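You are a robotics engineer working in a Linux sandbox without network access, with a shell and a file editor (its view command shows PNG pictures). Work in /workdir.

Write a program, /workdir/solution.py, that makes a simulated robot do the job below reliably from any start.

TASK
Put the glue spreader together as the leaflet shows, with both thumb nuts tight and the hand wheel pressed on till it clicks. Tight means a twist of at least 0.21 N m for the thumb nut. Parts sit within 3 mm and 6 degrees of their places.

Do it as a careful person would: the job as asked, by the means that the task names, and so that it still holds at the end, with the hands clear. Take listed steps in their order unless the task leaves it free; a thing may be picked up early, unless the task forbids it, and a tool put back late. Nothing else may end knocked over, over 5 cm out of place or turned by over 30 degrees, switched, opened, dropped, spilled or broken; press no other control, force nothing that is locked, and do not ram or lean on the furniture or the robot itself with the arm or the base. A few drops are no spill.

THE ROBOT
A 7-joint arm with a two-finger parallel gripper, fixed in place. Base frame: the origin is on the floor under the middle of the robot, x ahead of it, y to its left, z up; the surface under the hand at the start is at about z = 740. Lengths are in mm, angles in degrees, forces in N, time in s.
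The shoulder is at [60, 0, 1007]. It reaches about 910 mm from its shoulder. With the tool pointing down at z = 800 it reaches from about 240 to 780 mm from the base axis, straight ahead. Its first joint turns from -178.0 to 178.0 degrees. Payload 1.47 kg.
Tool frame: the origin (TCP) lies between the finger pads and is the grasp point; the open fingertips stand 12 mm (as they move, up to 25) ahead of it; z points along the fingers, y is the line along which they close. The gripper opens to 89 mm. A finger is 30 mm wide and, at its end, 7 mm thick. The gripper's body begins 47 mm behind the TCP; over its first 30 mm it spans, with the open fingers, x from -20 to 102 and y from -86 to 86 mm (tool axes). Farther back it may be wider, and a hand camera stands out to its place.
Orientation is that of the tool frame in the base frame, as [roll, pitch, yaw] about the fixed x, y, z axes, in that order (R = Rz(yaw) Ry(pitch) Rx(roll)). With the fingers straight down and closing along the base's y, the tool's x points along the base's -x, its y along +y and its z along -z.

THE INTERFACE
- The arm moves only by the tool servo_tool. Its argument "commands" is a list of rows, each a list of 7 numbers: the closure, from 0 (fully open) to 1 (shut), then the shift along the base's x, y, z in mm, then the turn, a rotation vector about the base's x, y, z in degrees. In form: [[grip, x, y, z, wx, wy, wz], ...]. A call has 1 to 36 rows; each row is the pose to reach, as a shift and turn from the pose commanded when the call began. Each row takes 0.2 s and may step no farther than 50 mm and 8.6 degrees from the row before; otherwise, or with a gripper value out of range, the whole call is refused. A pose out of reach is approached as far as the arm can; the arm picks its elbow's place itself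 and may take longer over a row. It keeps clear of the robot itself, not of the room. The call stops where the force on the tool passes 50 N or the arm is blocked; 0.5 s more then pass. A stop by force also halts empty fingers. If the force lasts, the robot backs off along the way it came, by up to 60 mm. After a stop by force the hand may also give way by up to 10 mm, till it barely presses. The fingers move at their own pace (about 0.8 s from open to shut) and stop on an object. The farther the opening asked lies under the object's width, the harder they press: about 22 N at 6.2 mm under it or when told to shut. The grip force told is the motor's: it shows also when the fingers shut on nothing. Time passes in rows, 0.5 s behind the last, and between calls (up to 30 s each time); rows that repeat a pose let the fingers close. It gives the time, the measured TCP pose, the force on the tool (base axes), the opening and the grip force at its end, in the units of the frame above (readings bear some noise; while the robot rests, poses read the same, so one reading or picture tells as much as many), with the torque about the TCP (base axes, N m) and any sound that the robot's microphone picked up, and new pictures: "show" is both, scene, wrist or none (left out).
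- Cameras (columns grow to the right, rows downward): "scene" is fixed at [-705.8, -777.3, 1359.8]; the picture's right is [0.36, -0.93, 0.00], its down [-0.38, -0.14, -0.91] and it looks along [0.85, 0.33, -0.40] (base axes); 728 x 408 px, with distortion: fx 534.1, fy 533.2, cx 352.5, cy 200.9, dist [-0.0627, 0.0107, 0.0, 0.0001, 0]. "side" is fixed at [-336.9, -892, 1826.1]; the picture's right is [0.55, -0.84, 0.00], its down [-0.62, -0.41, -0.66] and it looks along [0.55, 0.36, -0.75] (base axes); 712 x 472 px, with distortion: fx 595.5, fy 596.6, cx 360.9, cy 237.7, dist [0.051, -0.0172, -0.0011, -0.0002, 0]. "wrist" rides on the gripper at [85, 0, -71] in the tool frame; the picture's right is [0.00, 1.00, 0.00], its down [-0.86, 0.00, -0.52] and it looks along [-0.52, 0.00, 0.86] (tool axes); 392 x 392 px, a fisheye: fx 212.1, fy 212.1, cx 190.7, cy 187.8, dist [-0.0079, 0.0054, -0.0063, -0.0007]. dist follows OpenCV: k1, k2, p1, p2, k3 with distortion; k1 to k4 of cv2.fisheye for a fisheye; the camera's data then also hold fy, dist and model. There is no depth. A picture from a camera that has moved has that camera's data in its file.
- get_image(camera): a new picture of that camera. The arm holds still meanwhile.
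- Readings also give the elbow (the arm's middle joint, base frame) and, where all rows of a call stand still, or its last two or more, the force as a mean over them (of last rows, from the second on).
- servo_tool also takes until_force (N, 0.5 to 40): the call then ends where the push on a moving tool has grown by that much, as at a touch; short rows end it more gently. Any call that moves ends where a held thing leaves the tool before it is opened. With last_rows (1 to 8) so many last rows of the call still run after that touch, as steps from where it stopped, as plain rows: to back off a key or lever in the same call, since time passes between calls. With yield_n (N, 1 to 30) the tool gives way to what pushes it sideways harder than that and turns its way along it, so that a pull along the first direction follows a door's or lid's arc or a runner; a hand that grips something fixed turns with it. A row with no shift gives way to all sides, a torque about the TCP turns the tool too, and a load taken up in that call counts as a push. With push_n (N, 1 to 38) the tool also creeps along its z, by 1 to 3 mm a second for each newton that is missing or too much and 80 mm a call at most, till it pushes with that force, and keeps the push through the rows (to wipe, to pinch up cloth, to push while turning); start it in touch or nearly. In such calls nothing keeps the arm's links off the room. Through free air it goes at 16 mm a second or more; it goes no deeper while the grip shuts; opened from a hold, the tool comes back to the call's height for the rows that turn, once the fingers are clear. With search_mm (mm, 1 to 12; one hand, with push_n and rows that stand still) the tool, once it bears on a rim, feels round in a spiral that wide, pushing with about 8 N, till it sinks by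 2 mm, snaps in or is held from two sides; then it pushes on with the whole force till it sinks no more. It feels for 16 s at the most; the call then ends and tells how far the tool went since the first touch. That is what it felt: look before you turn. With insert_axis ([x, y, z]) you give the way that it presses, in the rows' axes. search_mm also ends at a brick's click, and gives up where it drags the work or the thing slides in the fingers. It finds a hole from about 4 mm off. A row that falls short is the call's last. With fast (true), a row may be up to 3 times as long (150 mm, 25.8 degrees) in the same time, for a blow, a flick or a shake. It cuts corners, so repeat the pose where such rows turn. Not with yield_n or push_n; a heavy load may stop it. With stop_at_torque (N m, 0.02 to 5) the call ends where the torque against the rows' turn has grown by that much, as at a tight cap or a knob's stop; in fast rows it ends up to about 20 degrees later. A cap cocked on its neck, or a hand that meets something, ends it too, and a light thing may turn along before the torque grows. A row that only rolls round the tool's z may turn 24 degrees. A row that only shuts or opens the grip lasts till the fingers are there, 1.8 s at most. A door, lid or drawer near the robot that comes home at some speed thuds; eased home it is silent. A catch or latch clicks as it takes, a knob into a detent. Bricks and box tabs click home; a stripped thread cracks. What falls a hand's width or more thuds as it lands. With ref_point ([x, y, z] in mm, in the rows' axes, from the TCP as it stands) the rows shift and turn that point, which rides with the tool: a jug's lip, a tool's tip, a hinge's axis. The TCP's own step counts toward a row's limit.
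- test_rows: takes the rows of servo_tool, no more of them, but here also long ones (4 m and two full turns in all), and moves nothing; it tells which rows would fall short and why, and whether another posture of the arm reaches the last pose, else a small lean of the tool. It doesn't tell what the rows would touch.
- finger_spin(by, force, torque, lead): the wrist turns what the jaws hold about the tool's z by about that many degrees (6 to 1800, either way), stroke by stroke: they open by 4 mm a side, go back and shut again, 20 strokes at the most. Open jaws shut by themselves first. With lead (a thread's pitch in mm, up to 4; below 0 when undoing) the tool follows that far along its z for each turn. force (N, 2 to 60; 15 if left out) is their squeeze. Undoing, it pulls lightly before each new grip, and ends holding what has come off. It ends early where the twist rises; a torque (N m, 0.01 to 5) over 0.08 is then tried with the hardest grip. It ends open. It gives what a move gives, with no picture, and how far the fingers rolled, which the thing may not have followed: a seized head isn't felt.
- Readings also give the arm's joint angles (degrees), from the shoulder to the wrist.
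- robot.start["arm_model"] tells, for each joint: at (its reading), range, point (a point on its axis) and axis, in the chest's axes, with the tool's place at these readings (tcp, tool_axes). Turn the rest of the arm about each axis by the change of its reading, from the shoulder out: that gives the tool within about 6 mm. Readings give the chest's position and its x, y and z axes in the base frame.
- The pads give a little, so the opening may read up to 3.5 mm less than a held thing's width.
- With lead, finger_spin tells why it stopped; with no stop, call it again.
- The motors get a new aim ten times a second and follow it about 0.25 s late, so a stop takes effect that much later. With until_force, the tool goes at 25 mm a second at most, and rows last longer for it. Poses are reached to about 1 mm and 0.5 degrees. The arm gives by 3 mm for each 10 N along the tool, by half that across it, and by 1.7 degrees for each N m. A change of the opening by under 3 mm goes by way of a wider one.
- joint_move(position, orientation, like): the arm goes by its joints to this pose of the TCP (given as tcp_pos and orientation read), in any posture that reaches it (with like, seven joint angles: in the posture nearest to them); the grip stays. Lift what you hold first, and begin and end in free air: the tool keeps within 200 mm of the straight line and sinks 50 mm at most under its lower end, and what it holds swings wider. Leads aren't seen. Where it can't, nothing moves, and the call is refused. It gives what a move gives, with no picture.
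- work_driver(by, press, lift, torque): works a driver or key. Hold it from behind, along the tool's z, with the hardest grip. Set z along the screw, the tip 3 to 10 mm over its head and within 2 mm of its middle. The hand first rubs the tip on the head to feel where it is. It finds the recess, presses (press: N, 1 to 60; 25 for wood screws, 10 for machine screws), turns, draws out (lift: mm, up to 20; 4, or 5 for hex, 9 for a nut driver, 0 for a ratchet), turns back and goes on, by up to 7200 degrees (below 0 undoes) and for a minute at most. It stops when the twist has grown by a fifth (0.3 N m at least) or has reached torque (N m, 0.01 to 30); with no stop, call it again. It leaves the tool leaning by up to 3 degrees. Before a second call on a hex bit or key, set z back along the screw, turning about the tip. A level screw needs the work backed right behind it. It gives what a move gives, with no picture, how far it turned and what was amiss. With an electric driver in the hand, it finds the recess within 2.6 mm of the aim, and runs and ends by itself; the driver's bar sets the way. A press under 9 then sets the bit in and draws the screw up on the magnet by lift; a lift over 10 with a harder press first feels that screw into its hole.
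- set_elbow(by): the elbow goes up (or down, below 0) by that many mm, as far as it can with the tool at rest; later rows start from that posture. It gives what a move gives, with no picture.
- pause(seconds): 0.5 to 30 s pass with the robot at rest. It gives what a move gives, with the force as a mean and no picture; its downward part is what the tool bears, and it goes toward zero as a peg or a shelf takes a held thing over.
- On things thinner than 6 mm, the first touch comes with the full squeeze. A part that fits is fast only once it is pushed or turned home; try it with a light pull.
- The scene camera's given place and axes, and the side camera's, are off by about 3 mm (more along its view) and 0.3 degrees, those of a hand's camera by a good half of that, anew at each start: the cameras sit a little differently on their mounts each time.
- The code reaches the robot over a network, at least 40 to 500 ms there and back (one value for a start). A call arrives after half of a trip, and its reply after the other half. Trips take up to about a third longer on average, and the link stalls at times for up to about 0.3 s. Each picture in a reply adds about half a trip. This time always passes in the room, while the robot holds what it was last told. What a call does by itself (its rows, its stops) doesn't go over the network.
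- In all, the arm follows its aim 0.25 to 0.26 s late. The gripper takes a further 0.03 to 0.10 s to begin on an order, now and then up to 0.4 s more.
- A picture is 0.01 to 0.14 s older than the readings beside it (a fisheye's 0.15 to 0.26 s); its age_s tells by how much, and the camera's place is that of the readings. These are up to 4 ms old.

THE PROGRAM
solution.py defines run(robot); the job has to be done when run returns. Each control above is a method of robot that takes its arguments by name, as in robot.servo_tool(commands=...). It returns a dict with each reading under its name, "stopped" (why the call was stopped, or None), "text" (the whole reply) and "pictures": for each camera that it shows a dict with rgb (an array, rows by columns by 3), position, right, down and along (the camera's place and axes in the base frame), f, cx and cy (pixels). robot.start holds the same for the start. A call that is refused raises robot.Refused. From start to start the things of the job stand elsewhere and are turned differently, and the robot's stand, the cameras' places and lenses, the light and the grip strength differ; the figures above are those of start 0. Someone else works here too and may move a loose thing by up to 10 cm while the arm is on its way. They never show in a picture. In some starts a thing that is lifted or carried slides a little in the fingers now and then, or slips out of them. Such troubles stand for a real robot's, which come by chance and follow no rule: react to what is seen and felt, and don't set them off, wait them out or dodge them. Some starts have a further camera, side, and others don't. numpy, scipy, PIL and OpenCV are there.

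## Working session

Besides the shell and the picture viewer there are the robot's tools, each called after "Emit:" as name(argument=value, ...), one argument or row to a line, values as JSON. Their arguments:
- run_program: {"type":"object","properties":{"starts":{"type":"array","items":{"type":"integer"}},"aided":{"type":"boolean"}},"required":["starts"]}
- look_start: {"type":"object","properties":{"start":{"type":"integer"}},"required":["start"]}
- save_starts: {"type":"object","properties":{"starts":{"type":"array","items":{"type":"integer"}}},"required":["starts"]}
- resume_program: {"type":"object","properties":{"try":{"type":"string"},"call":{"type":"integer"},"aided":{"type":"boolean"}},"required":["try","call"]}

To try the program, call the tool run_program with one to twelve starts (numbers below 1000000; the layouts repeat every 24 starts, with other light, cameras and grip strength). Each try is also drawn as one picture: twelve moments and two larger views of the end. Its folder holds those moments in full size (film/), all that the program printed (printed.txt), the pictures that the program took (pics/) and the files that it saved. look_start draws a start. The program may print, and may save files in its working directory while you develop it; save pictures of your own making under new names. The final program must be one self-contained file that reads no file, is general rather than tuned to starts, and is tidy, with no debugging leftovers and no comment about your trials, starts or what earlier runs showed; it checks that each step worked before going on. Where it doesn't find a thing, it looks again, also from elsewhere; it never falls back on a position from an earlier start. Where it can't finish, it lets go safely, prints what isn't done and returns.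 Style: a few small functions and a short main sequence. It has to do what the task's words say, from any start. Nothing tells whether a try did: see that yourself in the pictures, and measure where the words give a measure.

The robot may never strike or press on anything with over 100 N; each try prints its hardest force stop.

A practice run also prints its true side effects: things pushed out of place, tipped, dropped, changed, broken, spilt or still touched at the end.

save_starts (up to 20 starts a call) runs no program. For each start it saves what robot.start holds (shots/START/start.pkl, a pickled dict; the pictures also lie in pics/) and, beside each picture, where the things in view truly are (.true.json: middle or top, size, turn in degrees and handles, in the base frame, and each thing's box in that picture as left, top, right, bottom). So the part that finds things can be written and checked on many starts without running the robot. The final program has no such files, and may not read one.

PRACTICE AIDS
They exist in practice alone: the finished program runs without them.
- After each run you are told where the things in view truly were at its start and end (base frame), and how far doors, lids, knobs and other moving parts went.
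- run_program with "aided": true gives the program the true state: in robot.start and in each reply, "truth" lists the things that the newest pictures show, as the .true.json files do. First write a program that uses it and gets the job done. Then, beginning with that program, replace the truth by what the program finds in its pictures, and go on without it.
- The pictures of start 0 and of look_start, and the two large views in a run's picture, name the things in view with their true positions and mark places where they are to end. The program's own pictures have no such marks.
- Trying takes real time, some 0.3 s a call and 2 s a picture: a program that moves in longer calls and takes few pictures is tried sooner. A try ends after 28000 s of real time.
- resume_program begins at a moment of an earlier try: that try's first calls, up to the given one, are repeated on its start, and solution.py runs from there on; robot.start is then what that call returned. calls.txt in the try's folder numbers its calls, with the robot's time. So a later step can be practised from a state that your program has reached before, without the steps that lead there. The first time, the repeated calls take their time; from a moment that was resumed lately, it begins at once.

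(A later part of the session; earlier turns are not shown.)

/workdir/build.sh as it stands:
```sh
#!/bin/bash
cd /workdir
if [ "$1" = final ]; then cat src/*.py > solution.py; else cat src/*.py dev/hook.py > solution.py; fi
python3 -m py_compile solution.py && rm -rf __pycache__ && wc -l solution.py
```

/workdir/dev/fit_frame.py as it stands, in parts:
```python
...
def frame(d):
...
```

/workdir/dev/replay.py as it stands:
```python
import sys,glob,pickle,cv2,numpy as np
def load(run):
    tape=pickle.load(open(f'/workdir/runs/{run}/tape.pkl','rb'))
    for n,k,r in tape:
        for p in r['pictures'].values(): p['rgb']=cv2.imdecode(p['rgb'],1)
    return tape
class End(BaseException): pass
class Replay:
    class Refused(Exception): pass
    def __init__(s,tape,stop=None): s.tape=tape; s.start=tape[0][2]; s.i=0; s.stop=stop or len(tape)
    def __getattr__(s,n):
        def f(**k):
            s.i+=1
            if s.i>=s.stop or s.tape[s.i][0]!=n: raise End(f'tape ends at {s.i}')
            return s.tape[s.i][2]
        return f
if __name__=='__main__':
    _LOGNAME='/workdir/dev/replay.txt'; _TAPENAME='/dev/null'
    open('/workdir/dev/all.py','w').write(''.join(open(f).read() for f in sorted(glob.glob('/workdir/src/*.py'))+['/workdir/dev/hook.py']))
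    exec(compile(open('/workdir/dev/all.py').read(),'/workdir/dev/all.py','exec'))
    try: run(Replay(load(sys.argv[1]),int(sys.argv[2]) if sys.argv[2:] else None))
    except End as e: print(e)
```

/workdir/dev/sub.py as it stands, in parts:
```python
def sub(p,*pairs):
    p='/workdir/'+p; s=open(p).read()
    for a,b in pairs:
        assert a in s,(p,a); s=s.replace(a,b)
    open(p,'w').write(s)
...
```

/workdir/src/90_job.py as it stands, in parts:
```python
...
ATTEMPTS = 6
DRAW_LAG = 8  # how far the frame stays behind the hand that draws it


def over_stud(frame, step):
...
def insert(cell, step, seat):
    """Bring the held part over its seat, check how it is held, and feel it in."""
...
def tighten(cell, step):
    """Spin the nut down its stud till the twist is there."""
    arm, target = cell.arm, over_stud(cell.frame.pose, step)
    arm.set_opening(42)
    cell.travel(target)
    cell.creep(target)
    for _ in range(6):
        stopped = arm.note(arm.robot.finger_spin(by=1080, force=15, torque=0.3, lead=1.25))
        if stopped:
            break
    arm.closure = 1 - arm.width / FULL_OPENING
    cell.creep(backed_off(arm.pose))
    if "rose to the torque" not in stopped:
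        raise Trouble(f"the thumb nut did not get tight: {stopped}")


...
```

```bash
cd /workdir && cat src/70_plan.py src/75_survey.py src/80_hand.py
```

```text
# ---------------------------------------------------------------- planning

# pose: where a part lies; way: its way out of there; room: how much wider the fingers open; lean: the most the tool may
Station = namedtuple("Station", "pose way room cost lean", defaults=[62])
ROOM_TO_GRIP, ROOM_TO_RELEASE, LIFT = 12, 8, 25 * Z


def strain(T, most_lean=62):
    """How awkward tool poses are for the arm."""
    outward, along = (T[..., :3, 3] - SHOULDER)[..., :2], T[..., :2, 2]
    lean, roll = np.degrees(np.arccos(np.clip([-T[..., 2, 2], (unit(outward) * unit(T[..., :2, 0])).sum(-1)], -1, 1)))
    spare, flange, camera = spare_reach(T), norm(outward - FLANGE * along), norm(outward + 111 * T[..., :2, 0])
    bent_back = np.maximum(0, lean * (unit(outward) * unit(along)).sum(-1) + 20 - flange / 10)
    possible = (spare > 8) & (lean < most_lean) & (norm(outward) > 215) & (flange > 245) & (camera > 215)
    return np.where(possible, (lean / 20) ** 2 + (roll / 130) ** 4 + (bent_back / 10) ** 2 + 8 / np.maximum(spare, 8), np.inf)


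def trail(*poses):
    """Poses along straight moves without a turn."""
    return np.concatenate([np.linspace(a, b, 2 + int(norm((b - a)[:3, 3]) / 14)) for a, b in zip(poses, poses[1:])])


def blocked(shape, poses, things, margin):
    poses = np.reshape(poses, (-1, 4, 4))
    return ((shape.corners @ poses[:, 2, :3].T + poses[:, 2, 3]).min() < BENCH + min(margin, 1.5)
            or any(collide(shape, poses, t.shape, t.pose, 18 if t.name == "leaflet" else margin) for t in things))


def forearm_blocked(T, things):
    points = np.r_[apply(T, ring(-FLANGE * Z, WRIST, corners=8)), np.linspace(wrist_of(T), SHOULDER, 20)[:10]]
    return points[:, 2].min() < BENCH + 65 or any(t.shape.touches(apply(inv(t.pose), points), 65) for t in things)


def hand_gets_to(T, opening, thing, others):
    """Whether the open hand can come down to this pose round a thing."""
    hand = hand_shape(round(opening))
    if blocked(hand, T, others, 2) or blocked(hand, T, [thing], 1) or forearm_blocked(T, others):
        return False
    back = backed_off(T)
    high = above(back)
    return not (blocked(hand, trail(T, back), [thing], 1) or blocked(hand, trail(T, back, high, pulled_in(high, NEAR)), others, 2))


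def is_free(station, name, grip, others, shunned):
    """Whether the hand can come to a station empty and leave it with the part, or the other way round."""
    thing, T, hand = Thing(name, station.pose), station.pose @ grip.tool, hand_shape(round(grip.width))
    out = shifted(T, station.way)
    if (any(np.allclose(T[:2], bad[:2], atol=(0.2, 0.2, 0.2, 50)) for bad in shunned) or strain(out) == np.inf
            or blocked(hand, T, others, 1.5) or not hand_gets_to(T, grip.width + station.room, thing, others)):
        return False
    high = above(out, apply(inv(grip.tool), thing.shape.corners))
    onward = out, high, pulled_in(high, NEAR)
    return not (blocked(hand, trail(T, *onward), others, 1.5) or blocked(thing.shape, trail(*onward) @ inv(grip.tool), others, -1))


def effort(station, tools, widths):
    """The cost of each grip at a station; without bound where the fingertips would meet the bench."""
    T = station.pose @ tools
    tips = T[:, 2, 3] + tip_reach(widths) * T[:, 2, 2] - 15 * abs(T[:, 2, 0]) - (widths / 2 + 7) * abs(T[:, 2, 1])
    return np.where(tips > BENCH + 1.5, station.cost + strain(T, station.lean), np.inf)


def plan(name, grips, others, sides, shunned=()):
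    """The easiest grip that is free at one station of each side, followed by these stations; or None."""
    if not all(sides):
        return None
    tools, widths = np.array([grip.tool for grip in grips]), np.array([grip.width for grip in grips])
    costs = [np.array([effort(station, tools, widths) for station in side]) for side in sides]
    totals = np.array([grip.cost for grip in grips]) + sum(cost.min(0) for cost in costs)
    free = functools.cache(lambda s, k, g: is_free(sides[s][k], name, grips[g], others, shunned))
    while totals.min() < np.inf:
        g = totals.argmin()
        chosen = [cost[:, g].argmin() for cost in costs]
        bad = next((s for s, k in enumerate(chosen) if not free(s, k, g)), None)
        if bad is None:
            return grips[g], *(side[k] for side, k in zip(sides, chosen))
        costs[bad][chosen[bad], g] = np.inf
        totals[g] = grips[g].cost + sum(cost[:, g].min() for cost in costs)
    return None


def firm_grips(name):
    return [grip for grip in PARTS[name].grips if grip.cost < LOOSE_GRIP]


def on_peg(thing):
    return thing.name == "hand wheel" and thing.middle[2] > BENCH + 40 and abs(thing.pose[2, 0]) < 0.2


def pick_ups(thing):
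    way = 27 * thing.pose[:3, 0] if on_peg(thing) else LIFT
    return [Station(thing.pose @ twin, way, ROOM_TO_GRIP, 0) for twin in PARTS[thing.name].twins]


def seats(frame, step):
    """The stations in which a step may leave its part."""
    turns = SPINS if step.name == "hand wheel" else PARTS[step.name].twins
    return [Station(frame @ pose(step.seat + Z * drop) @ turn, frame[:3, :3] @ (step.entry - Z * drop), ROOM_TO_RELEASE, drop / 10, 34)
            for drop in step.drops for turn in turns]


def free_spots(cell, thing, reserved=()):
    """Three roomy places on the bench within easy reach."""
    room = cell.bare.copy()
    for other in [*cell.others(thing), *reserved]:
        local = apply(inv(other.pose), GRID) - other.shape.middle
        room = np.minimum(room, norm(np.maximum(abs(local) - other.shape.half, 0)))
    merit = np.minimum(room - thing.shape.radius, 90) - abs(norm((GRID - SHOULDER)[..., :2]) - 470) / 4
    merit = np.where(room > thing.shape.radius + 10, merit - norm(GRID - thing.middle) / 20, -np.inf)
    for _ in range(3):
        if merit.max() > -np.inf:
            spot = GRID[np.unravel_index(merit.argmax(), merit.shape)]
            merit[norm(GRID - spot) < 80] = -np.inf
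            yield spot * (1, 1, 0)


def parking(cell, thing, reserved=()):
    """Stations on the bench or just over it. Where the part cannot be set upright yet, its heading varies each time."""
    return [Station(shifted(T, spot + drop * Z), LIFT - drop * Z, ROOM_TO_RELEASE,
                    rank + 2 * drop + 60 * order + cell.dice.uniform(0, 20) * (order > 0))
            for rank, spot in enumerate(free_spots(cell, thing, reserved)) for drop in (0, 5, 10)
            for order, turn in enumerate(PARTS[thing.name].rests) for T in resting(thing.name, turn, range(0, 360, 45))]


# ---------------------------------------------------------------- finding the things

GRID = np.dstack([*np.mgrid[-300:1200:10, -1200:1200:10], np.full((150, 240), BENCH)])
# viewpoints: azimuth from the frame's, radius, outward lean
SURVEY = [(-26, 430, 15), (-26, 560, 35), (4, 560, 35), (4, 430, 15), (34, 430, 15), (34, 560, 35)]
ELSEWHERE = [(60, 520, 25), (48, 400, 0), (19, 620, 5), (-11, 620, 5), (-40, 400, 0), (-55, 520, 25)]
LOOSE = [name for name in PARTS if name not in ("leaflet", "rack", "frame")]
LEVELS = (0, 15, 50, 85, 130)  # heights at which a part may lie, on the bench or on other things
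FRAME_MATCH = 0.38  # least share of the frame's edges that must match
ANYHOW, IN_PLACE = np.full(6, 30.0), np.full(6, 1.5)


def map_bench(cell, views):
    """Learn the bench's colour, its outline, and how much bare room there is round each point."""
    tints = np.concatenate([view.tint[view.open] for view in views])
    cell.bench_tint = np.median(tints[(tints[:, 0] > 0.2) & (abs(tints[:, 1] + 0.95) < 0.55)], 0)
    votes = sum(cv2.remap(np.float32(view.open * (view.coloured("wood", cell.bench_tint) - 0.5)),
                          np.float32(view.project(GRID)), None, cv2.INTER_NEAREST) for view in views)
    wood = cv2.medianBlur(np.uint8(votes > 0), 5)
    patches, _ = cv2.findContours(cv2.erode(wood, np.ones((5, 5))), cv2.RETR_EXTERNAL, cv2.CHAIN_APPROX_SIMPLE)
    columns, rows = cv2.convexHull(max(patches, key=cv2.contourArea))[:, 0].T
    cell.bench, cell.bare = np.float32(GRID[rows, columns, :2]), 10 * cv2.distanceTransform(wood, cv2.DIST_L2, 3)


def candidates(cell, name, views, rests, least, under=()):
    """Poses in which the views may show a part, the best first, as long as no known thing is there."""
    shape, reach = PARTS[name].shape, 200 if name == "leaflet" else 0
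    allowed = lambda p: cell.on_bench(p, -reach) and 150 < norm((p - SHOULDER)[:2]) < 950 + reach
    given = []
    for score, T in search(views, [cell.mask(view, name, *under) for view in views], shape, rests, cell.covers(), allowed):
        middle = apply(T, shape.middle)
        taken = any(collide(shape, T, t.shape, t.pose, -4) or norm(middle - t.middle) < 12 for t in cell.things)
        if score > least and not taken and cell.on_bench(T[:3, 3]) and all(norm(middle - p) > shape.radius for p in given):
            given.append(middle)
            yield T


def find(cell, name, views, rests, least=0.15):
    if cell.lacks(name):
        for T in candidates(cell, name, views, rests, least):
            if cell.lacks(name):
                cell.things.append(Thing(name, T))


def spot_frame(cell):
    """Turn till a large green patch lies ahead; returns its azimuth."""
    start, views = to_polar(cell.arm.pose)[0], []
    ahead = list(np.clip(start + np.array([0, -35, 35, -70, 70]), -100, 100))
    while ahead and len(views) < 8:
        azimuth = ahead.pop(0)
        views.append(cell.look_from(at_rest(azimuth)))
        map_bench(cell, views)
        spots = [p for p in blobs(views[-1], cell.mask(views[-1], "frame"), BENCH + 50, 5000) if cell.on_bench(p, -30)]
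        if spots:
            ahead.insert(0, bearing_of(spots[0] - SHOULDER))
            if abs(ahead[0] - azimuth) < 15:
                return ahead[0]
    raise Trouble("the frame is not to be seen")


def riders(cell, T):
    """The fitted parts' shapes and poses if the frame stands at this pose."""
    return [(t.shape, T @ inv(cell.frame.pose) @ t.pose) for t in cell.things if t.fitted]


def fit_frame(cell, views, starts):
    return best_of(fit(views, PARTS["frame"].shape, T, riders(cell, T), reaches=(9, 6, 4, 2)) for T in starts)


def search_frame(cell, views):
    """Where the frame stands, roughly; the green outline alone does not tell which way round."""
    masks = [cell.mask(view, "frame", *cell.things) for view in views]
    for view, mask in zip(views, masks):
        mask.patches[(mask.patches == 0) & ~view.coloured("wood", cell.bench_tint)] = -1
    found = search(views, masks, PARTS["frame"].shape, resting("frame", 0 * X, range(0, 360, 12)), [], cell.on_bench)
    if not found:
        raise Trouble("the frame is not to be seen")
    shifts = [pose((x, y, 0)) for x in (0, 13, -13) for y in (0, 13, -13)]
    return fit_frame(cell, views, [found[0][1] @ way @ shift for way in (pose(), pose(-38 * Y, 180 * Z)) for shift in shifts])[0]


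def locate_frame(cell, views):
    """Measure the frame from close by, and with it the camera's seat on the hand; returns the close views."""
    T, match = fit_frame(cell, views, [cell.frame.pose]) if cell.frame else (None, 0)
    if match < FRAME_MATCH:
        T = search_frame(cell, views)
    close = [cell.look_from(from_polar(*to_polar(T)[:2], CLEAR + 25, 0, 0, roll)) for roll in (130, 45, -45, -130)]
    T, mount = fit_mount(views + close, PARTS["frame"].shape, T, riders(cell, T))
    if fit_frame(cell, close, [T])[1] < FRAME_MATCH:
        raise Trouble("the frame does not show clearly")
    if not cell.frame:
        cell.frame = Thing("frame", T)
    move_frame(cell, T)
    cell.mount, cell.things = mount, [cell.frame, *cell.others(cell.frame)]
    return close


def move_frame(cell, T):
    change = T @ inv(cell.frame.pose)
    for thing in [cell.frame, *(t for t in cell.things if t.fitted)]:
        thing.pose = change @ thing.pose


def find_rack(cell, views):
    """The red roller gives the rack's place; which way round it stands shows in the other roller."""
    rests = [shifted(T, 15 * Z) for T in resting("rubber roller", 0 * X, range(0, 180, 12))]
    for rubber in itertools.islice(candidates(cell, "rubber roller", views, rests, 0.15), 1):
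        masks = [cell.mask(view, "grooved roller") for view in views]
        racks = [rubber @ twin @ inv(IN_RACK["rubber roller"]) for twin in HALF_TURNS]
        rack = max(racks, key=lambda T: agreement(views, masks, PARTS["grooved roller"].shape, T @ IN_RACK["grooved roller"]))
        cell.things.append(Thing("rack", rack))
        for thing in [Thing(name, rack @ place) for name, place in IN_RACK.items() if cell.lacks(name)]:
            score, thing.pose = cell.refit(thing, views)
            cell.things += [thing] * int(score > 0.1)


def close_views(cell, point):
    """Pictures of a point from four sides, as near as is safe."""
    azimuth, options = bearing_of(point - SHOULDER), []
    for lean, roll, distance in itertools.product(itertools.product((-20, 0, 20), (0, 20, 45)), (0, 70, -70, 140, -140), (90, 140)):
        T = pose(point, from_polar(azimuth, 0, 0, *lean, roll)[:3, :3]) @ pose(-distance * Z)
        if strain(T) < np.inf and not forearm_blocked(T, cell.things):
            options.append((unit(apply(T, (85, 0, -71)) - point), strain(T) + distance / 10, T))
    views, sides = [], []
    while options and len(views) < 4:
        novelty = [min([angle_between(side, other) for other in sides], default=0) - cost for side, cost, _ in options]
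        side, _, T = options.pop(np.argmax(novelty))
        if not blocked(hand_shape(round(cell.arm.width)), trail(T, above(T), pulled_in(above(T), NEAR)), cell.things, 12):
            cell.travel(T)
            cell.creep(T)
            views.append(cell.look())
            sides.append(side)
    return views


def ways_to_lie(name, level):
    return [[shifted(T, level * Z) for T in resting(name, turn, range(0, 360, 12))] for turn in PARTS[name].rests]


def supports(cell, level):
    return cell.named("frame") + cell.named("rack") if level else []


def inspect(cell, name, rough, level):
    """Settle from close by in which of several ways a part lies, and note it if it is there."""
    shape, covers = PARTS[name].shape, cell.covers()
    point = apply(rough, shape.middle)
    views = close_views(cell, point)
    masks, found = [cell.mask(view, name, *supports(cell, level)) for view in views], []
    for rests in ways_to_lie(name, level):
        for score, T in search(views, masks, shape, rests, covers, lambda p: norm(p - point) < shape.radius + 25)[:1]:
            tilted = climb(views, masks, shape, T, (X, Y, Z), (X, Y, Z))
            tilted, match = fit(views, shape, tilted, covers, ANYHOW, reaches=(7, 5, 3, 2, 1.5))
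            found += [(T, score), (tilted, 0.85 * match * agreement(views, masks, shape, tilted))]
    proof = [(T, (score - 0.17) * sum(len(view.edges(shape, T, covers, 1.5)[0]) for view in views))
             for T, score in found if score > 0.19]
    if proof:
        cell.things.append(Thing(name, best_of(proof)[0]))
        if on_peg(cell.things[-1]) and level == 15:
            cell.things = cell.others(*cell.named("rack")) + [Thing("rack", cell.things[-1].pose @ inv(IN_RACK[name]))]


def find_astray(cell, name, views, level):
    """Search for a part that may lie anyhow at about this height."""
    found = candidates(cell, name, views, sum(ways_to_lie(name, level), []), 0.08 if level else 0.04, supports(cell, level))
    for rough in itertools.islice(found, 3):
        inspect(cell, name, rough, level)
        if not cell.lacks(name):
            return


def find_in_frame(cell, step, views):
    """Look for a step's part in its seat and on the way there."""
    shape, frame = PARTS[step.name].shape, cell.frame.pose
    seats = [frame @ pose(step.seat + unit(step.entry) * short) for short in np.arange(0, norm(step.entry), 3)]
    T, match = best_of(fit(views, shape, seat, cell.covers(), IN_PLACE, reaches=(3, 2, 1.5)) for seat in seats)
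    if match > 0.38:
        cell.things.append(Thing(step.name, T))
        cell.things[-1].fitted = norm((T - seats[0])[:3, 3]) < 3 and step.name not in ("thumb nut", "hand wheel")


def take_stock(cell, views, levels):
    """Find what is not known yet: as it was laid out, or else anyhow at these levels."""
    facing = round(to_polar(cell.frame.pose)[0]) - 90
    find(cell, "leaflet", views, resting("leaflet", 0 * X, range(facing - 72, facing + 73, 12)), 0.1)
    if cell.lacks("rack"):
        find_rack(cell, views)
    for name in LOOSE:
        if not levels and name not in IN_RACK:
            find(cell, name, views, resting(name, 0 * X, (0, 18) if name == "thumb nut" else range(0, 180, 12)))
        for level in levels:
            if cell.lacks(name):
                find_astray(cell, name, views, level)


def survey(cell):
    """Look the bench over: measure the frame, forget what has gone from its place, and find it."""
    first = cell.frame is None
    azimuth = spot_frame(cell) if first else to_polar(cell.frame.pose)[0]
    usual, further = ([from_polar(azimuth + side, radius, 1020, 0, lean) for side, radius, lean in points]
                      for points in (SURVEY, ELSEWHERE))
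    views = [cell.look_from(T) for T in usual]
    map_bench(cell, views)
    close = locate_frame(cell, views)
    for thing in [t for t in cell.things if t.name in LOOSE and not t.fitted]:
        score, thing.pose = cell.refit(thing, views)
        if score < 0.13:
            cell.things.remove(thing)
    take_stock(cell, *((views, ()) if first else (views + close, LEVELS[:1])))
    for step in cell.steps_left()[:1]:
        if cell.lacks(step.name) and not first:
            find_in_frame(cell, step, close)
    if any(map(cell.lacks, PARTS)):
        take_stock(cell, views + close + [cell.look_from(T) for T in further if cell.on_bench(T[:3, 3], 110)], LEVELS)


# ---------------------------------------------------------------- handling

SLIDING = np.array([0.1, 0.5, 3, 0.05, 0.1, 0.05])  # how far a fit may move a held part: level, across the pads, up


def in_sight(view, thing):
    pixels = view.project(apply(thing.pose, thing.shape.corners))
    return np.mean(norm(pixels - view.centre) < 0.85 * view.focal[0]) > 0.7


def measure(cell, thing):
    """Make sure that a loose thing is where it was, and note its exact pose."""
    view = cell.look()
    if in_sight(view, thing):
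        score, T = cell.refit(thing, [view])
        if score < 0.12:
            raise Trouble(f"the {thing.name} is not where it was")
        thing.pose = T


def measure_held(cell):
    """Note how far the part has slid down in the fingers; returns the view."""
    view, thing, tool = cell.look(), cell.held, cell.arm.pose
    across = tool[:3, 1]
    level = unit(np.cross(across, Z))
    axes = np.c_[level, across, np.cross(level, across)]
    fits = [fit([view], thing.shape, shifted(thing.pose, -slide * axes[:, 2]), (), SLIDING, axes, (4, 2, 1.5)) for slide in (0, -3, 4, 8, 12)]
    T, match = best_of([(fits[0][0], fits[0][1] + 0.03), *fits[1:]])
    if match < 0.2:
        raise Trouble(f"the {thing.name} has shifted in the fingers")
    thing.pose = shifted(T, across * (across @ (thing.pose - T)[:3, 3]))
    cell.grip = cell.grip._replace(tool=inv(thing.pose) @ tool)
    return view


def grasp(cell, thing, grip, twin):
    """Come down on a thing, looking twice on the way, and close the fingers."""
    arm, tool, cell.grip = cell.arm, twin @ grip.tool, grip
    cell.travel(backed_off(thing.pose @ tool))
    measure(cell, thing)
    arm.set_opening(grip.width + ROOM_TO_GRIP)
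    cell.creep(backed_off(thing.pose @ tool))
    if thing is not cell.frame:
        measure(cell, thing)
    if not cell.touch(thing.pose @ tool):
        arm.set_opening(0)
    if arm.closure < 1 or not -4.5 < arm.width - grip.width < 3:
        cell.shunned.append(thing.pose @ tool)
        cell.things.remove(thing)
        raise Trouble(f"the fingers did not get hold of the {thing.name}")


def pick(cell, thing, grip, station):
    twin = inv(thing.pose) @ station.pose
    grasp(cell, thing, grip, twin)
    miss = apply(inv(thing.pose @ twin @ grip.tool), cell.arm.pose[:3, 3])
    cell.held, cell.grip = thing, grip._replace(tool=grip.tool @ pose(miss * (X + Z)))
    cell.creep(shifted(cell.arm.aim, station.way), 20)


def let_go(cell):
    arm = cell.arm
    if cell.held:
        cell.held.pose, cell.held = arm.pose @ inv(cell.grip.tool), None
    arm.set_opening(max(arm.width, cell.grip.width + ROOM_TO_RELEASE if cell.grip else 0))


def release(cell):
    let_go(cell)
    cell.creep(backed_off(cell.arm.pose))


def set_down(cell, station=None):
    """Lower the held part onto the bench till it touches, and let go."""
    thing = cell.held
    if not station:
        _, station = plan(thing.name, [cell.grip], cell.others(thing), [parking(cell, thing)], cell.shunned) or (None, None)
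    if station:
        target = station.pose @ cell.grip.tool
    else:
        target = from_polar(*to_polar(pose(next(free_spots(cell, thing), thing.middle)))[:2], BENCH + 25)
    cell.travel(target)
    if not cell.touch(shifted(target, 15 * Z), force=5):
        cell.touch(shifted(target, -3 * Z), 1.3, 3)
    release(cell)
    if station and norm((thing.pose - station.pose)[:3, 3]) < 12:
        thing.pose = shifted(station.pose, station.way - LIFT)


def feel_in(cell, seat, slack, taps):
    """Push the held part toward its seat; where it catches, go the way it is pushed, or else try round about."""
    arm, outward, target = cell.arm, unit(seat.way), seat.pose @ cell.grip.tool
    across, idle = np.linalg.svd([outward])[2][1:], arm.force_at(arm.aim)
    left, least, tap, drift = norm(seat.way), np.inf, 0, np.zeros(2)
    offset = drift
    while tap < taps:
        beside = shifted(target, offset @ across)
        cell.check(arm.along([shifted(beside, outward * min(norm(seat.way), left + 2.5))], 25))
        cell.touch(beside, 1.3, 5)
        left = outward @ (arm.pose - target)[:3, 3]
        if left < slack:
            return True
        push = across @ (arm.force_at(shifted(arm.aim, -1.5 * outward)) - idle)
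        tap, least, drift = (0, left, offset) if left < least - 3 else (tap + 1, least, drift)
        if norm(push) > 1.2:
            offset = drift = np.clip(offset + unit(push) * min(0.4 + 0.15 * norm(push), 1), -3, 3)
        else:
            offset = drift + 0.5 * np.sqrt(tap) * heading(137.5 * tap)[:2]
    cell.creep(shifted(arm.aim, seat.way - outward * left), 20)
    return False


def get_clear(cell):
    """End whatever the hand was doing: it ends empty, high up and in the plain posture."""
    arm = cell.arm
    if cell.held and not cell.touch(cell.raised(arm.pose), force=20):
        set_down(cell)
    let_go(cell)
    if above(arm.pose)[2, 3] > arm.pose[2, 3] + 10:
        cell.touch(backed_off(arm.pose), force=12)
        cell.touch(above(arm.pose), force=12)
    cell.glide(above(arm.pose), pulled_in(above(arm.pose), NEAR))
    cell.unwind(arm.pose)
    arm.set_opening(FULL_OPENING)
```

```bash
cd /workdir && cat dev/hook.py dev/sum.py dev/truth.py dev/sub.py; ls runs | tail -30
```

```text
# ======== development hook (not part of the final program)
import pickle as _pk, time as _tm, traceback as _tb
np.set_printoptions(suppress=True,precision=2,linewidth=200)
_LOG=open(globals().get('_LOGNAME','log.txt'),'w',buffering=1); _TAPE=[]
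def dbg(*a): print(*a,file=_LOG)
def _pack(r):
    r=dict(r); r['pictures']={k:{**p,'rgb':cv2.imencode('.png',p['rgb'])[1]} for k,p in (r.get('pictures') or {}).items()}; return r
class _Rec:
    def __init__(s,r): s.r=r; s.start=r.start; s.Refused=r.Refused; _TAPE.append(('start',{},_pack(r.start)))
    def __getattr__(s,n):
        def f(**k):
            r=getattr(s.r,n)(**k); _TAPE.append((n,k,_pack(r)))
            if n!='get_image':
                o={a:b for a,b in k.items() if a not in('commands','position','orientation','like')}
                extra=[l for l in r['text'].split('\n') if l.split(':')[0] not in('t','tcp_pos','orientation','contact_force','ft_torque','width','grip_force','joint angles','elbow','chest position','chest axes') and not l.startswith('joints allow')]; extra+=[np.round(r['joint angles']).astype(int).tolist()]*(n=='joint_move' or max(abs(r['joint angles'][j]) for j in (2,4))>90); extra=[l if not isinstance(l,str) else l.replace('the force on the tool changed by as much as was asked; the commanded pose now lies on the row\'s line, as far along as the tool got','TOUCH') for l in extra]
                c=k.get('commands')
                dbg(f"   #{len(_TAPE)-1} t={r['t']:.0f} {n[:5]}",(f"{len(c)}r g{c[-1][0]:.2f} d{np.round(c[-1][1:4],1).tolist()}" if c else ''),o or '','->',r['tcp_pos'],'F',r['contact_force'],'w',r['width'],*extra)
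            else: dbg(f"   #{len(_TAPE)-1} picture")
            return r
        return f
_fit=fit
def _who(n=2):
    f=__import__('sys')._getframe(n)
    return f.f_code.co_name
def fit(views,shape,T,*a,**k):
    U,m=_fit(views,shape,T,*a,**k)
    who=_who()
    if who not in('search','measure_held','refit','<genexpr>'):
        D=inv(T)@U; n=[n for n,p in PARTS.items() if p.shape is shape]
        dbg(f'  fit[{who}]',n,'match %.2f'%m,'moved',D[:3,3],rot_vector(D[:3,:3]),'at',U[:3,3],'%.1f'%bearing_of(U[:3,0]))
    elif who=='measure_held': _HELD.append(m)
    return U,m
_HELD=[]
_refit=Cell.refit
def _rf(cell,thing,views):
    sc,U=_refit(cell,thing,views); D=inv(thing.pose)@U
    dbg(f'  refit {thing.name} score {sc:.2f} moved',D[:3,3],'%.1f'%rot_vector(D[:3,:3])[2],'at',U[:3,3]); return sc,U
Cell.refit=_rf
_mh=measure_held
def measure_held(cell):
    old=cell.grip.tool; _HELD.clear()
    try: return _mh(cell)
    finally:
        D=inv(cell.grip.tool)@old; P=inv(cell.grip.tool)[:3,3]-inv(old)[:3,3]
        dbg('  held',cell.held.name,'match0 %.2f best %.2f(%d)'%(_HELD[0],max(_HELD),np.argmax(_HELD)),'shift',P,'turn',rot_vector(D[:3,:3]))
def _wrap(name,after=None):
    g=globals().get(name)
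    if g is None: return
    def f(*a,**k):
        t=_tm.process_time(); dbg('>>',name,*[x.name if isinstance(x,(Thing,Step)) else x for x in a[1:] if isinstance(x,(Thing,Step,str,int,float))])
        try: r=g(*a,**k)
        except Trouble as e:
            if not hasattr(e,'seen'): e.seen=1; dbg('!! TROUBLE',e)
            raise
        if after: after(r,*a)
        if _tm.process_time()-t>8: dbg('<<',name,'%.1fs'%(_tm.process_time()-t))
        return r
    globals()[name]=f
_plan=plan
def plan(name,*a):
    r=_plan(name,*a)
    if _who() not in('<genexpr>','insert'):
        if r: dbg('  plan[%s] tool'%_who(),r[0].tool[:3,3],'z',r[0].tool[:3,2],'w',r[0].width,'c%.1f'%r[0].cost,*[to_polar(s.pose@r[0].tool).round() for s in r[1:]])
        else: dbg('  no plan[%s]'%_who())
    return r
def _stock(r,cell,*a):
    dbg('  mount',cell.mount[:3,3],rot_vector(cell.mount[:3,:3]))
    for t in cell.things: dbg('  ',t.name,'FITTED'*t.fitted,t.middle.round(1),round(bearing_of(t.pose[:3,0]),1),'tilt %.0f'%angle_between(Z,t.pose[:3,2]))
_wrap('survey',_stock); _wrap('inspect',lambda r,c,n,*a: dbg('  inspected nothing') if c.lacks(n) else dbg('  inspected',c.named(n)[-1].pose[:3,3],'tilt %.0f'%angle_between(Z,c.named(n)[-1].pose[:3,2])))
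for _n in('do_step','pick','feel_in','release','tighten','press_on','park','get_clear','draw_frame','set_down','insert','find_astray','make_room','find_in_frame'): _wrap(_n)
_run=run
def run(robot):
    try: _run(_Rec(robot))
    except Exception: 
        dbg(_tb.format_exc()); print(_tb.format_exc()[-500:])
    finally: _pk.dump(_TAPE,open(globals().get('_TAPENAME','tape.pkl'),'wb'))
import sys,re,glob
for d in sorted(sum((glob.glob(f'/workdir/runs/{a}*') for a in sys.argv[1:]),[])):
    try: L=open(d+'/log.txt').read().split('\n')
    except FileNotFoundError: print(d,'no log'); continue
    out=[]; taps=0
    for l in L:
        if l.startswith('>> do_step'): out.append('| '+l[11:15])
        elif l.startswith('>> feel_in'): out.append(0)
        elif "'until_force': 5}" in l and out and isinstance(out[-1],int) and 'TOUCH' in l: out[-1]+=1
        elif l.startswith('!! '): out.append('\n    !!'+l[10:70])
        elif re.match('>> (park|set_down|draw_frame|inspect|find_astray)',l): out.append(l[3:].split()[0])
        elif 'inspected' in l: out.append('t'+l.split()[-1])
        elif 'fit[check_seat' in l:
            m=re.search(r'match (\S+) moved \[(.*?)\]',l); out.append('(%s %.1f)'%(m[1][1:],sum(float(x)**2 for x in m[2].split())**.5))
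        elif l.startswith('  held'):
            m=re.search(r'shift \[(.*?)\] turn \[(.*?)\]',l); s=[float(x) for x in m[1].split()]; t=[float(x) for x in m[2].split()]
            if max(map(abs,s))>1 or max(map(abs,t))>1.5: out.append('<x%.1f z%.1f r%.0f>'%(s[0],s[2],t[1]))
        elif 'heard' in l: out.append('*'+l.split('heard: ')[1].split()[0])
        elif 'fingers rolled' in l and 'stopped' in l: out.append('T' if 'rose to' in l else 'NOT-TIGHT')
        elif 'Error' in l: out.append('\n'+l)
    print(d.split('/')[-1],*out)
import sys; sys.path.insert(0,'/workdir/dev')
from replay import load
tape=load(sys.argv[1]); prev={}
for i,(n,k,r) in enumerate(tape):
    for t in r.get('truth') or []:
        if any(a in t['name'] for a in sys.argv[2:]):
            s=(t['name'],t['centre'],t['yaw'],t['tilt'])
            if str(s) not in prev: print(i,*s); prev[str(s)]=1
def sub(p,*pairs):
    p='/workdir/'+p; s=open(p).read()
    for a,b in pairs:
        assert a in s,(p,a); s=s.replace(a,b)
    open(p,'w').write(s)
def redef(p,name,text):
    """replace a top-level function"""
    import re
    p='/workdir/'+p; s=open(p).read()
    m=re.search(r'^def '+name+r'\(.*?(?=^\S|\Z)',s,re.S|re.M); assert m,name
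    open(p,'w').write(s[:m.start()]+(text.strip('\n')+'\n\n\n' if text else '')+s[m.end():])
020_start40
021_start40
022_start49
022_start52
022_start55
022_start56
022_start59
022_start60
022_start64
022_start69
023_start52
024_start73
024_start76
024_start79
024_start80
024_start83
024_start84
024_start85
024_start86
024_start88
024_start92
024_start93
024_start94
025_start94
026_start100
026_start106
026_start116
026_start97
027_start105
027_start118
```

View /workdir/start0/pics/000_side.png

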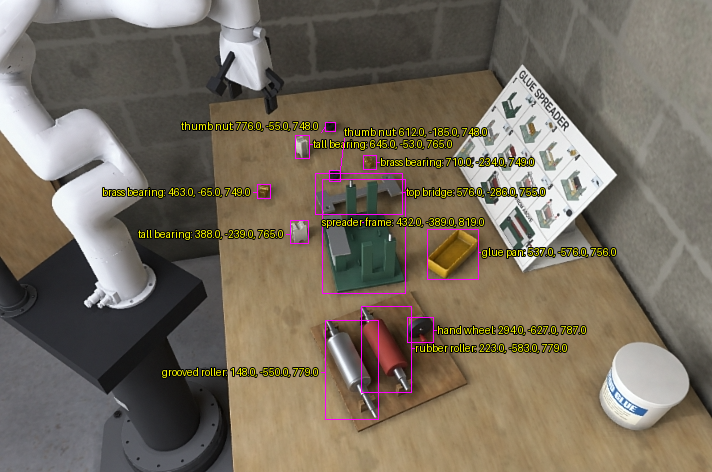

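```bash
cd /workdir && grep -h -B1 -A3 "fingers rolled" runs/027_start118/log.txt | cut -c1-420 | head -40; ls; ls runs/027_start118
```

```text
   #262 t=721 servo 9r g0.53 d[-0.0, 0.0, -26.6] {'until_force': 8} -> [663.8, -70.9, 923.5] F [-0.5, -0.3, -0.1] w 42.0
   #263 t=783 finge  {'by': 1080, 'force': 15, 'torque': 0.3, 'lead': 1.25} -> [663.6, -71.5, 920.5] F [0.1, 0.2, 0.3] w 44.7 mean force: [0.01, 0.27, -0.06] fingers rolled: 1080.0 strokes: 7
   #264 t=843 finge  {'by': 1080, 'force': 15, 'torque': 0.3, 'lead': 1.25} -> [664.2, -71.3, 918.2] F [1.0, 0.1, 0.6] w 44.2 mean force: [-0.04, 0.05, 0.03] fingers rolled: 890.0 strokes: 6
   #265 t=877 finge  {'by': 1080, 'force': 15, 'torque': 0.3, 'lead': 1.25} -> [663.9, -71.3, 917.8] F [-0.4, 0.2, 0.2] w 44.2 mean force: [0.06, 0.16, -0.06] fingers rolled: 214.0 strokes: 4 stopped: the twist at the wrist rose to the torque asked for
   #266 t=880 servo 12r g0.50 d[0.4, 0.6, 45.0] {'until_force': 8} -> [663.4, -70.9, 962.9] F [-0.1, -0.9, 0.5] w 44.2
   #267 picture
  fit[check_seat] ['thumb nut'] match 0.60 moved [-0.13  0.64  0.19] [1.33 0.33 0.19] at [664.2  -71.24 885.69] -84.6
--
   #337 t=1076 servo 9r g0.53 d[0.1, 0.0, -26.7] {'until_force': 8} -> [597.3, 104.2, 924.1] F [0.4, -0.7, -0.7] w 41.6
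   #338 t=1138 finge  {'by': 1080, 'force': 15, 'torque': 0.3, 'lead': 1.25} -> [597.3, 102.9, 919.5] F [-0.4, -0.5, 0.5] w 44.1 mean force: [0.18, 0.12, -0.04] fingers rolled: 1080.0 strokes: 7
   #339 t=1199 finge  {'by': 1080, 'force': 15, 'torque': 0.3, 'lead': 1.25} -> [597.2, 103.1, 917.0] F [-1.1, -0.3, 0.5] w 41.9 mean force: [0.05, 0.07, -0.13] fingers rolled: 890.0 strokes: 6
   #340 t=1233 finge  {'by': 1080, 'force': 15, 'torque': 0.3, 'lead': 1.25} -> [596.7, 103.1, 916.3] F [-0.5, 0.3, -0.1] w 41.9 mean force: [0.05, 0.26, 0.13] fingers rolled: 222.0 strokes: 4 stopped: the twist at the wrist rose to the torque asked for
   #341 t=1236 servo 12r g0.53 d[-0.6, 0.0, 45.0] {'until_force': 8} -> [595.7, 103.2, 961.9] F [0.0, 0.1, 0.7] w 41.9
   #342 picture
  fit[check_seat] ['thumb nut'] match 0.50 moved [ 0.32  0.07 -0.21] [0.48 0.29 0.06] at [597.49 103.41 885.3 ] -84.7
build.sh
dev
m.png
old
out.txt
pics
runs
shots
solution.py
src
start0
calls.txt
film
film.png
log.txt
pics
printed.txt
solution.py
tape.pkl
```

```bash
cd /workdir && mkdir -p old/src_v4 && cp src/*.py old/src_v4/ && python3 - <<'EOF'
import sys; sys.path.insert(0,'dev')
from sub import sub
sub('src/90_job.py',
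 ("DRAW_LAG = 8  # how far the frame stays behind the hand that draws it\n",
  "DRAW_LAG = 8  # how far the frame stays behind the hand that draws it\nNUT_TWIST = 0.4  # N m; safely over the 0.21 that counts as tight\n"),
 ("torque=0.3,","torque=NUT_TWIST,"))
open('src/00_head.py','w').write('''"""Puts the glue spreader together in the leaflet's order.

Things are found by laying models of them on the hand camera's pictures. Each part is taken in a grip
that is free both where it lies and in its seat, felt into the seat, and checked there. After a setback
the bench is looked over again and the work goes on from the first step that is not done.

Lengths are in mm, angles in degrees, forces in N; poses are 4x4 matrices in the base frame.
"""
''')
EOF
./build.sh final && awk 'length>120{print FILENAME":"FNR": "length}' src/*.py | wc -l && awk 'length>120{print FILENAME":"FNR":"length": "$0}' src/*.py
python3 - <<'EOF'
import ast,re,collections
s=open('/workdir/solution.py').read(); t=ast.parse(s)
names=collections.Counter(re.findall(r'[A-Za-z_]\w*',s))
for n in ast.walk(t):
    if isinstance(n,(ast.FunctionDef,ast.ClassDef)) and names[n.name]<2: print('unused def',n.name)
    if isinstance(n,ast.Name) and isinstance(n.ctx,ast.Store) and names[n.id]<2: print('unused name',n.id)
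    if isinstance(n,ast.FunctionDef):
        used={x.id for x in ast.walk(n) if isinstance(x,ast.Name) and isinstance(x.ctx,ast.Load)}
        for a in n.args.args:
            if a.arg not in used and a.arg!='self': print('unused arg',n.name,a.arg)
        for x in ast.walk(n):
            if isinstance(x,ast.Name) and isinstance(x.ctx,ast.Store) and x.id not in used and x.id!='_': print('unused local',n.name,x.id)
EOF
```

```text
1484 solution.py
27
src/30_parts.py:121:126:              + [((x, 0, 8), Y, 58, LOOSE_GRIP) for x in (0, 50, -50)] + [((0, s * 16, 16), Z, 32, LOOSE_GRIP) for s in SIDES])
src/30_parts.py:131:123:     return [(point, X, 21.2, 0), (point, Y, 34, 1), *((point, unit(10.6 * X + s * 17 * Y), 40, LOOSE_GRIP) for s in SIDES)]
src/30_parts.py:139:139:     "bridge": Part(bridge_shape(), "pale", 1, HALF_TURNS, [0 * X, 42 * X, 90 * X, 180 * X], grips(BRIDGE_SITES, [(9, 0), (5, 0), (1, 0)])),
src/30_parts.py:140:121:     "rubber roller": Part(roller_shape(False), "red", 1, [h @ s for h in HALF_TURNS for s in SPINS], grips=ROLLER_GRIPS),
src/30_parts.py:143:133:                        grips=grips([((x, 0, 0), Y, 55, abs(x) / 6) for x in (0, 4, 8)], [(10, 0), (4, 0)], np.arange(0, 180, 22.5))),
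src/30_parts.py:144:124:     "tall bearing": Part(bearing_shape(50), "pale", 2, [h @ f for h in HALF_TURNS for f in (pose(), pose(50 * Z, 180 * X))],
src/40_vision.py:9:121: Mask = namedtuple("Mask", "patches sizes centres")  # patches: a number for each pixel, 0 for other colours, -1 if hidden
src/40_vision.py:35:124:         return self.centre + self.focal * local[..., :2] * (angle * np.polyval(self.bend, angle ** 2) / off_axis)[..., None]
src/40_vision.py:42:124:         return np.concatenate([flat * (np.sin(angle) / bent)[..., None], np.cos(angle)[..., None]], -1) @ self.eye[:3, :3].T
src/45_find.py:19:129:         moves += [turned(T, axis * np.degrees(s * step / shape.radius), apply(T, shape.middle)) for s in SIDES for axis in turns]
src/60_cell.py:124:125:                 alike = thing.name in ("leaflet", "rack") or PARTS[name].colour in ("pale", "dark", PARTS[thing.name].colour)
src/70_plan.py:15:126:     return np.where(possible, (lean / 20) ** 2 + (roll / 130) ** 4 + (bent_back / 10) ** 2 + 8 / np.maximum(spare, 8), np.inf)
src/70_plan.py:41:131:     return not (blocked(hand, trail(T, back), [thing], 1) or blocked(hand, trail(T, back, high, pulled_in(high, NEAR)), others, 2))
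src/70_plan.py:53:131:     return not (blocked(hand, trail(T, *onward), others, 1.5) or blocked(thing.shape, trail(*onward) @ inv(grip.tool), others, -1))
src/70_plan.py:98:135:     return [Station(frame @ pose(step.seat + Z * drop) @ turn, frame[:3, :3] @ (step.entry - Z * drop), ROOM_TO_RELEASE, drop / 10, 34)
src/75_survey.py:30:123:     for score, T in search(views, [cell.mask(view, name, *under) for view in views], shape, rests, cell.covers(), allowed):
src/75_survey.py:33:123:         if score > least and not taken and cell.on_bench(T[:3, 3]) and all(norm(middle - p) > shape.radius for p in given):
src/75_survey.py:79:129:     return fit_frame(cell, views, [found[0][1] @ way @ shift for way in (pose(), pose(-38 * Y, 180 * Z)) for shift in shifts])[0]
src/75_survey.py:110:126:         rack = max(racks, key=lambda T: agreement(views, masks, PARTS["grooved roller"].shape, T @ IN_RACK["grooved roller"]))
src/75_survey.py:120:132:     for lean, roll, distance in itertools.product(itertools.product((-20, 0, 20), (0, 20, 45)), (0, 70, -70, 140, -140), (90, 140)):
src/75_survey.py:128:122:         if not blocked(hand_shape(round(cell.arm.width)), trail(T, above(T), pulled_in(above(T), NEAR)), cell.things, 12):
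src/75_survey.py:165:124:     found = candidates(cell, name, views, sum(ways_to_lie(name, level), []), 0.08 if level else 0.04, supports(cell, level))
src/80_hand.py:27:142:     fits = [fit([view], thing.shape, shifted(thing.pose, -slide * axes[:, 2]), (), SLIDING, axes, (4, 2, 1.5)) for slide in (0, -3, 4, 8, 12)]
src/80_hand.py:77:124:         _, station = plan(thing.name, [cell.grip], cell.others(thing), [parking(cell, thing)], cell.shunned) or (None, None)
src/90_job.py:29:124:         if (all(t.name in LOOSE for t in in_the_way) and all(cell.on_bench(p) for p in apply(goal, frame.shape.corners[:4]))
src/90_job.py:42:123:                and hand_gets_to(end.pose @ grip.tool, grip.width + ROOM_TO_GRIP, end, cell.others(frame)) for end in ends):
src/90_job.py:98:135:     T, match = best_of(fit([view], frame.shape, frame.pose @ pose(x * X), cell.covers(frame), reaches=(7, 4, 2)) for x in (0, 10, -10))
unused def wrap
unused def run
```

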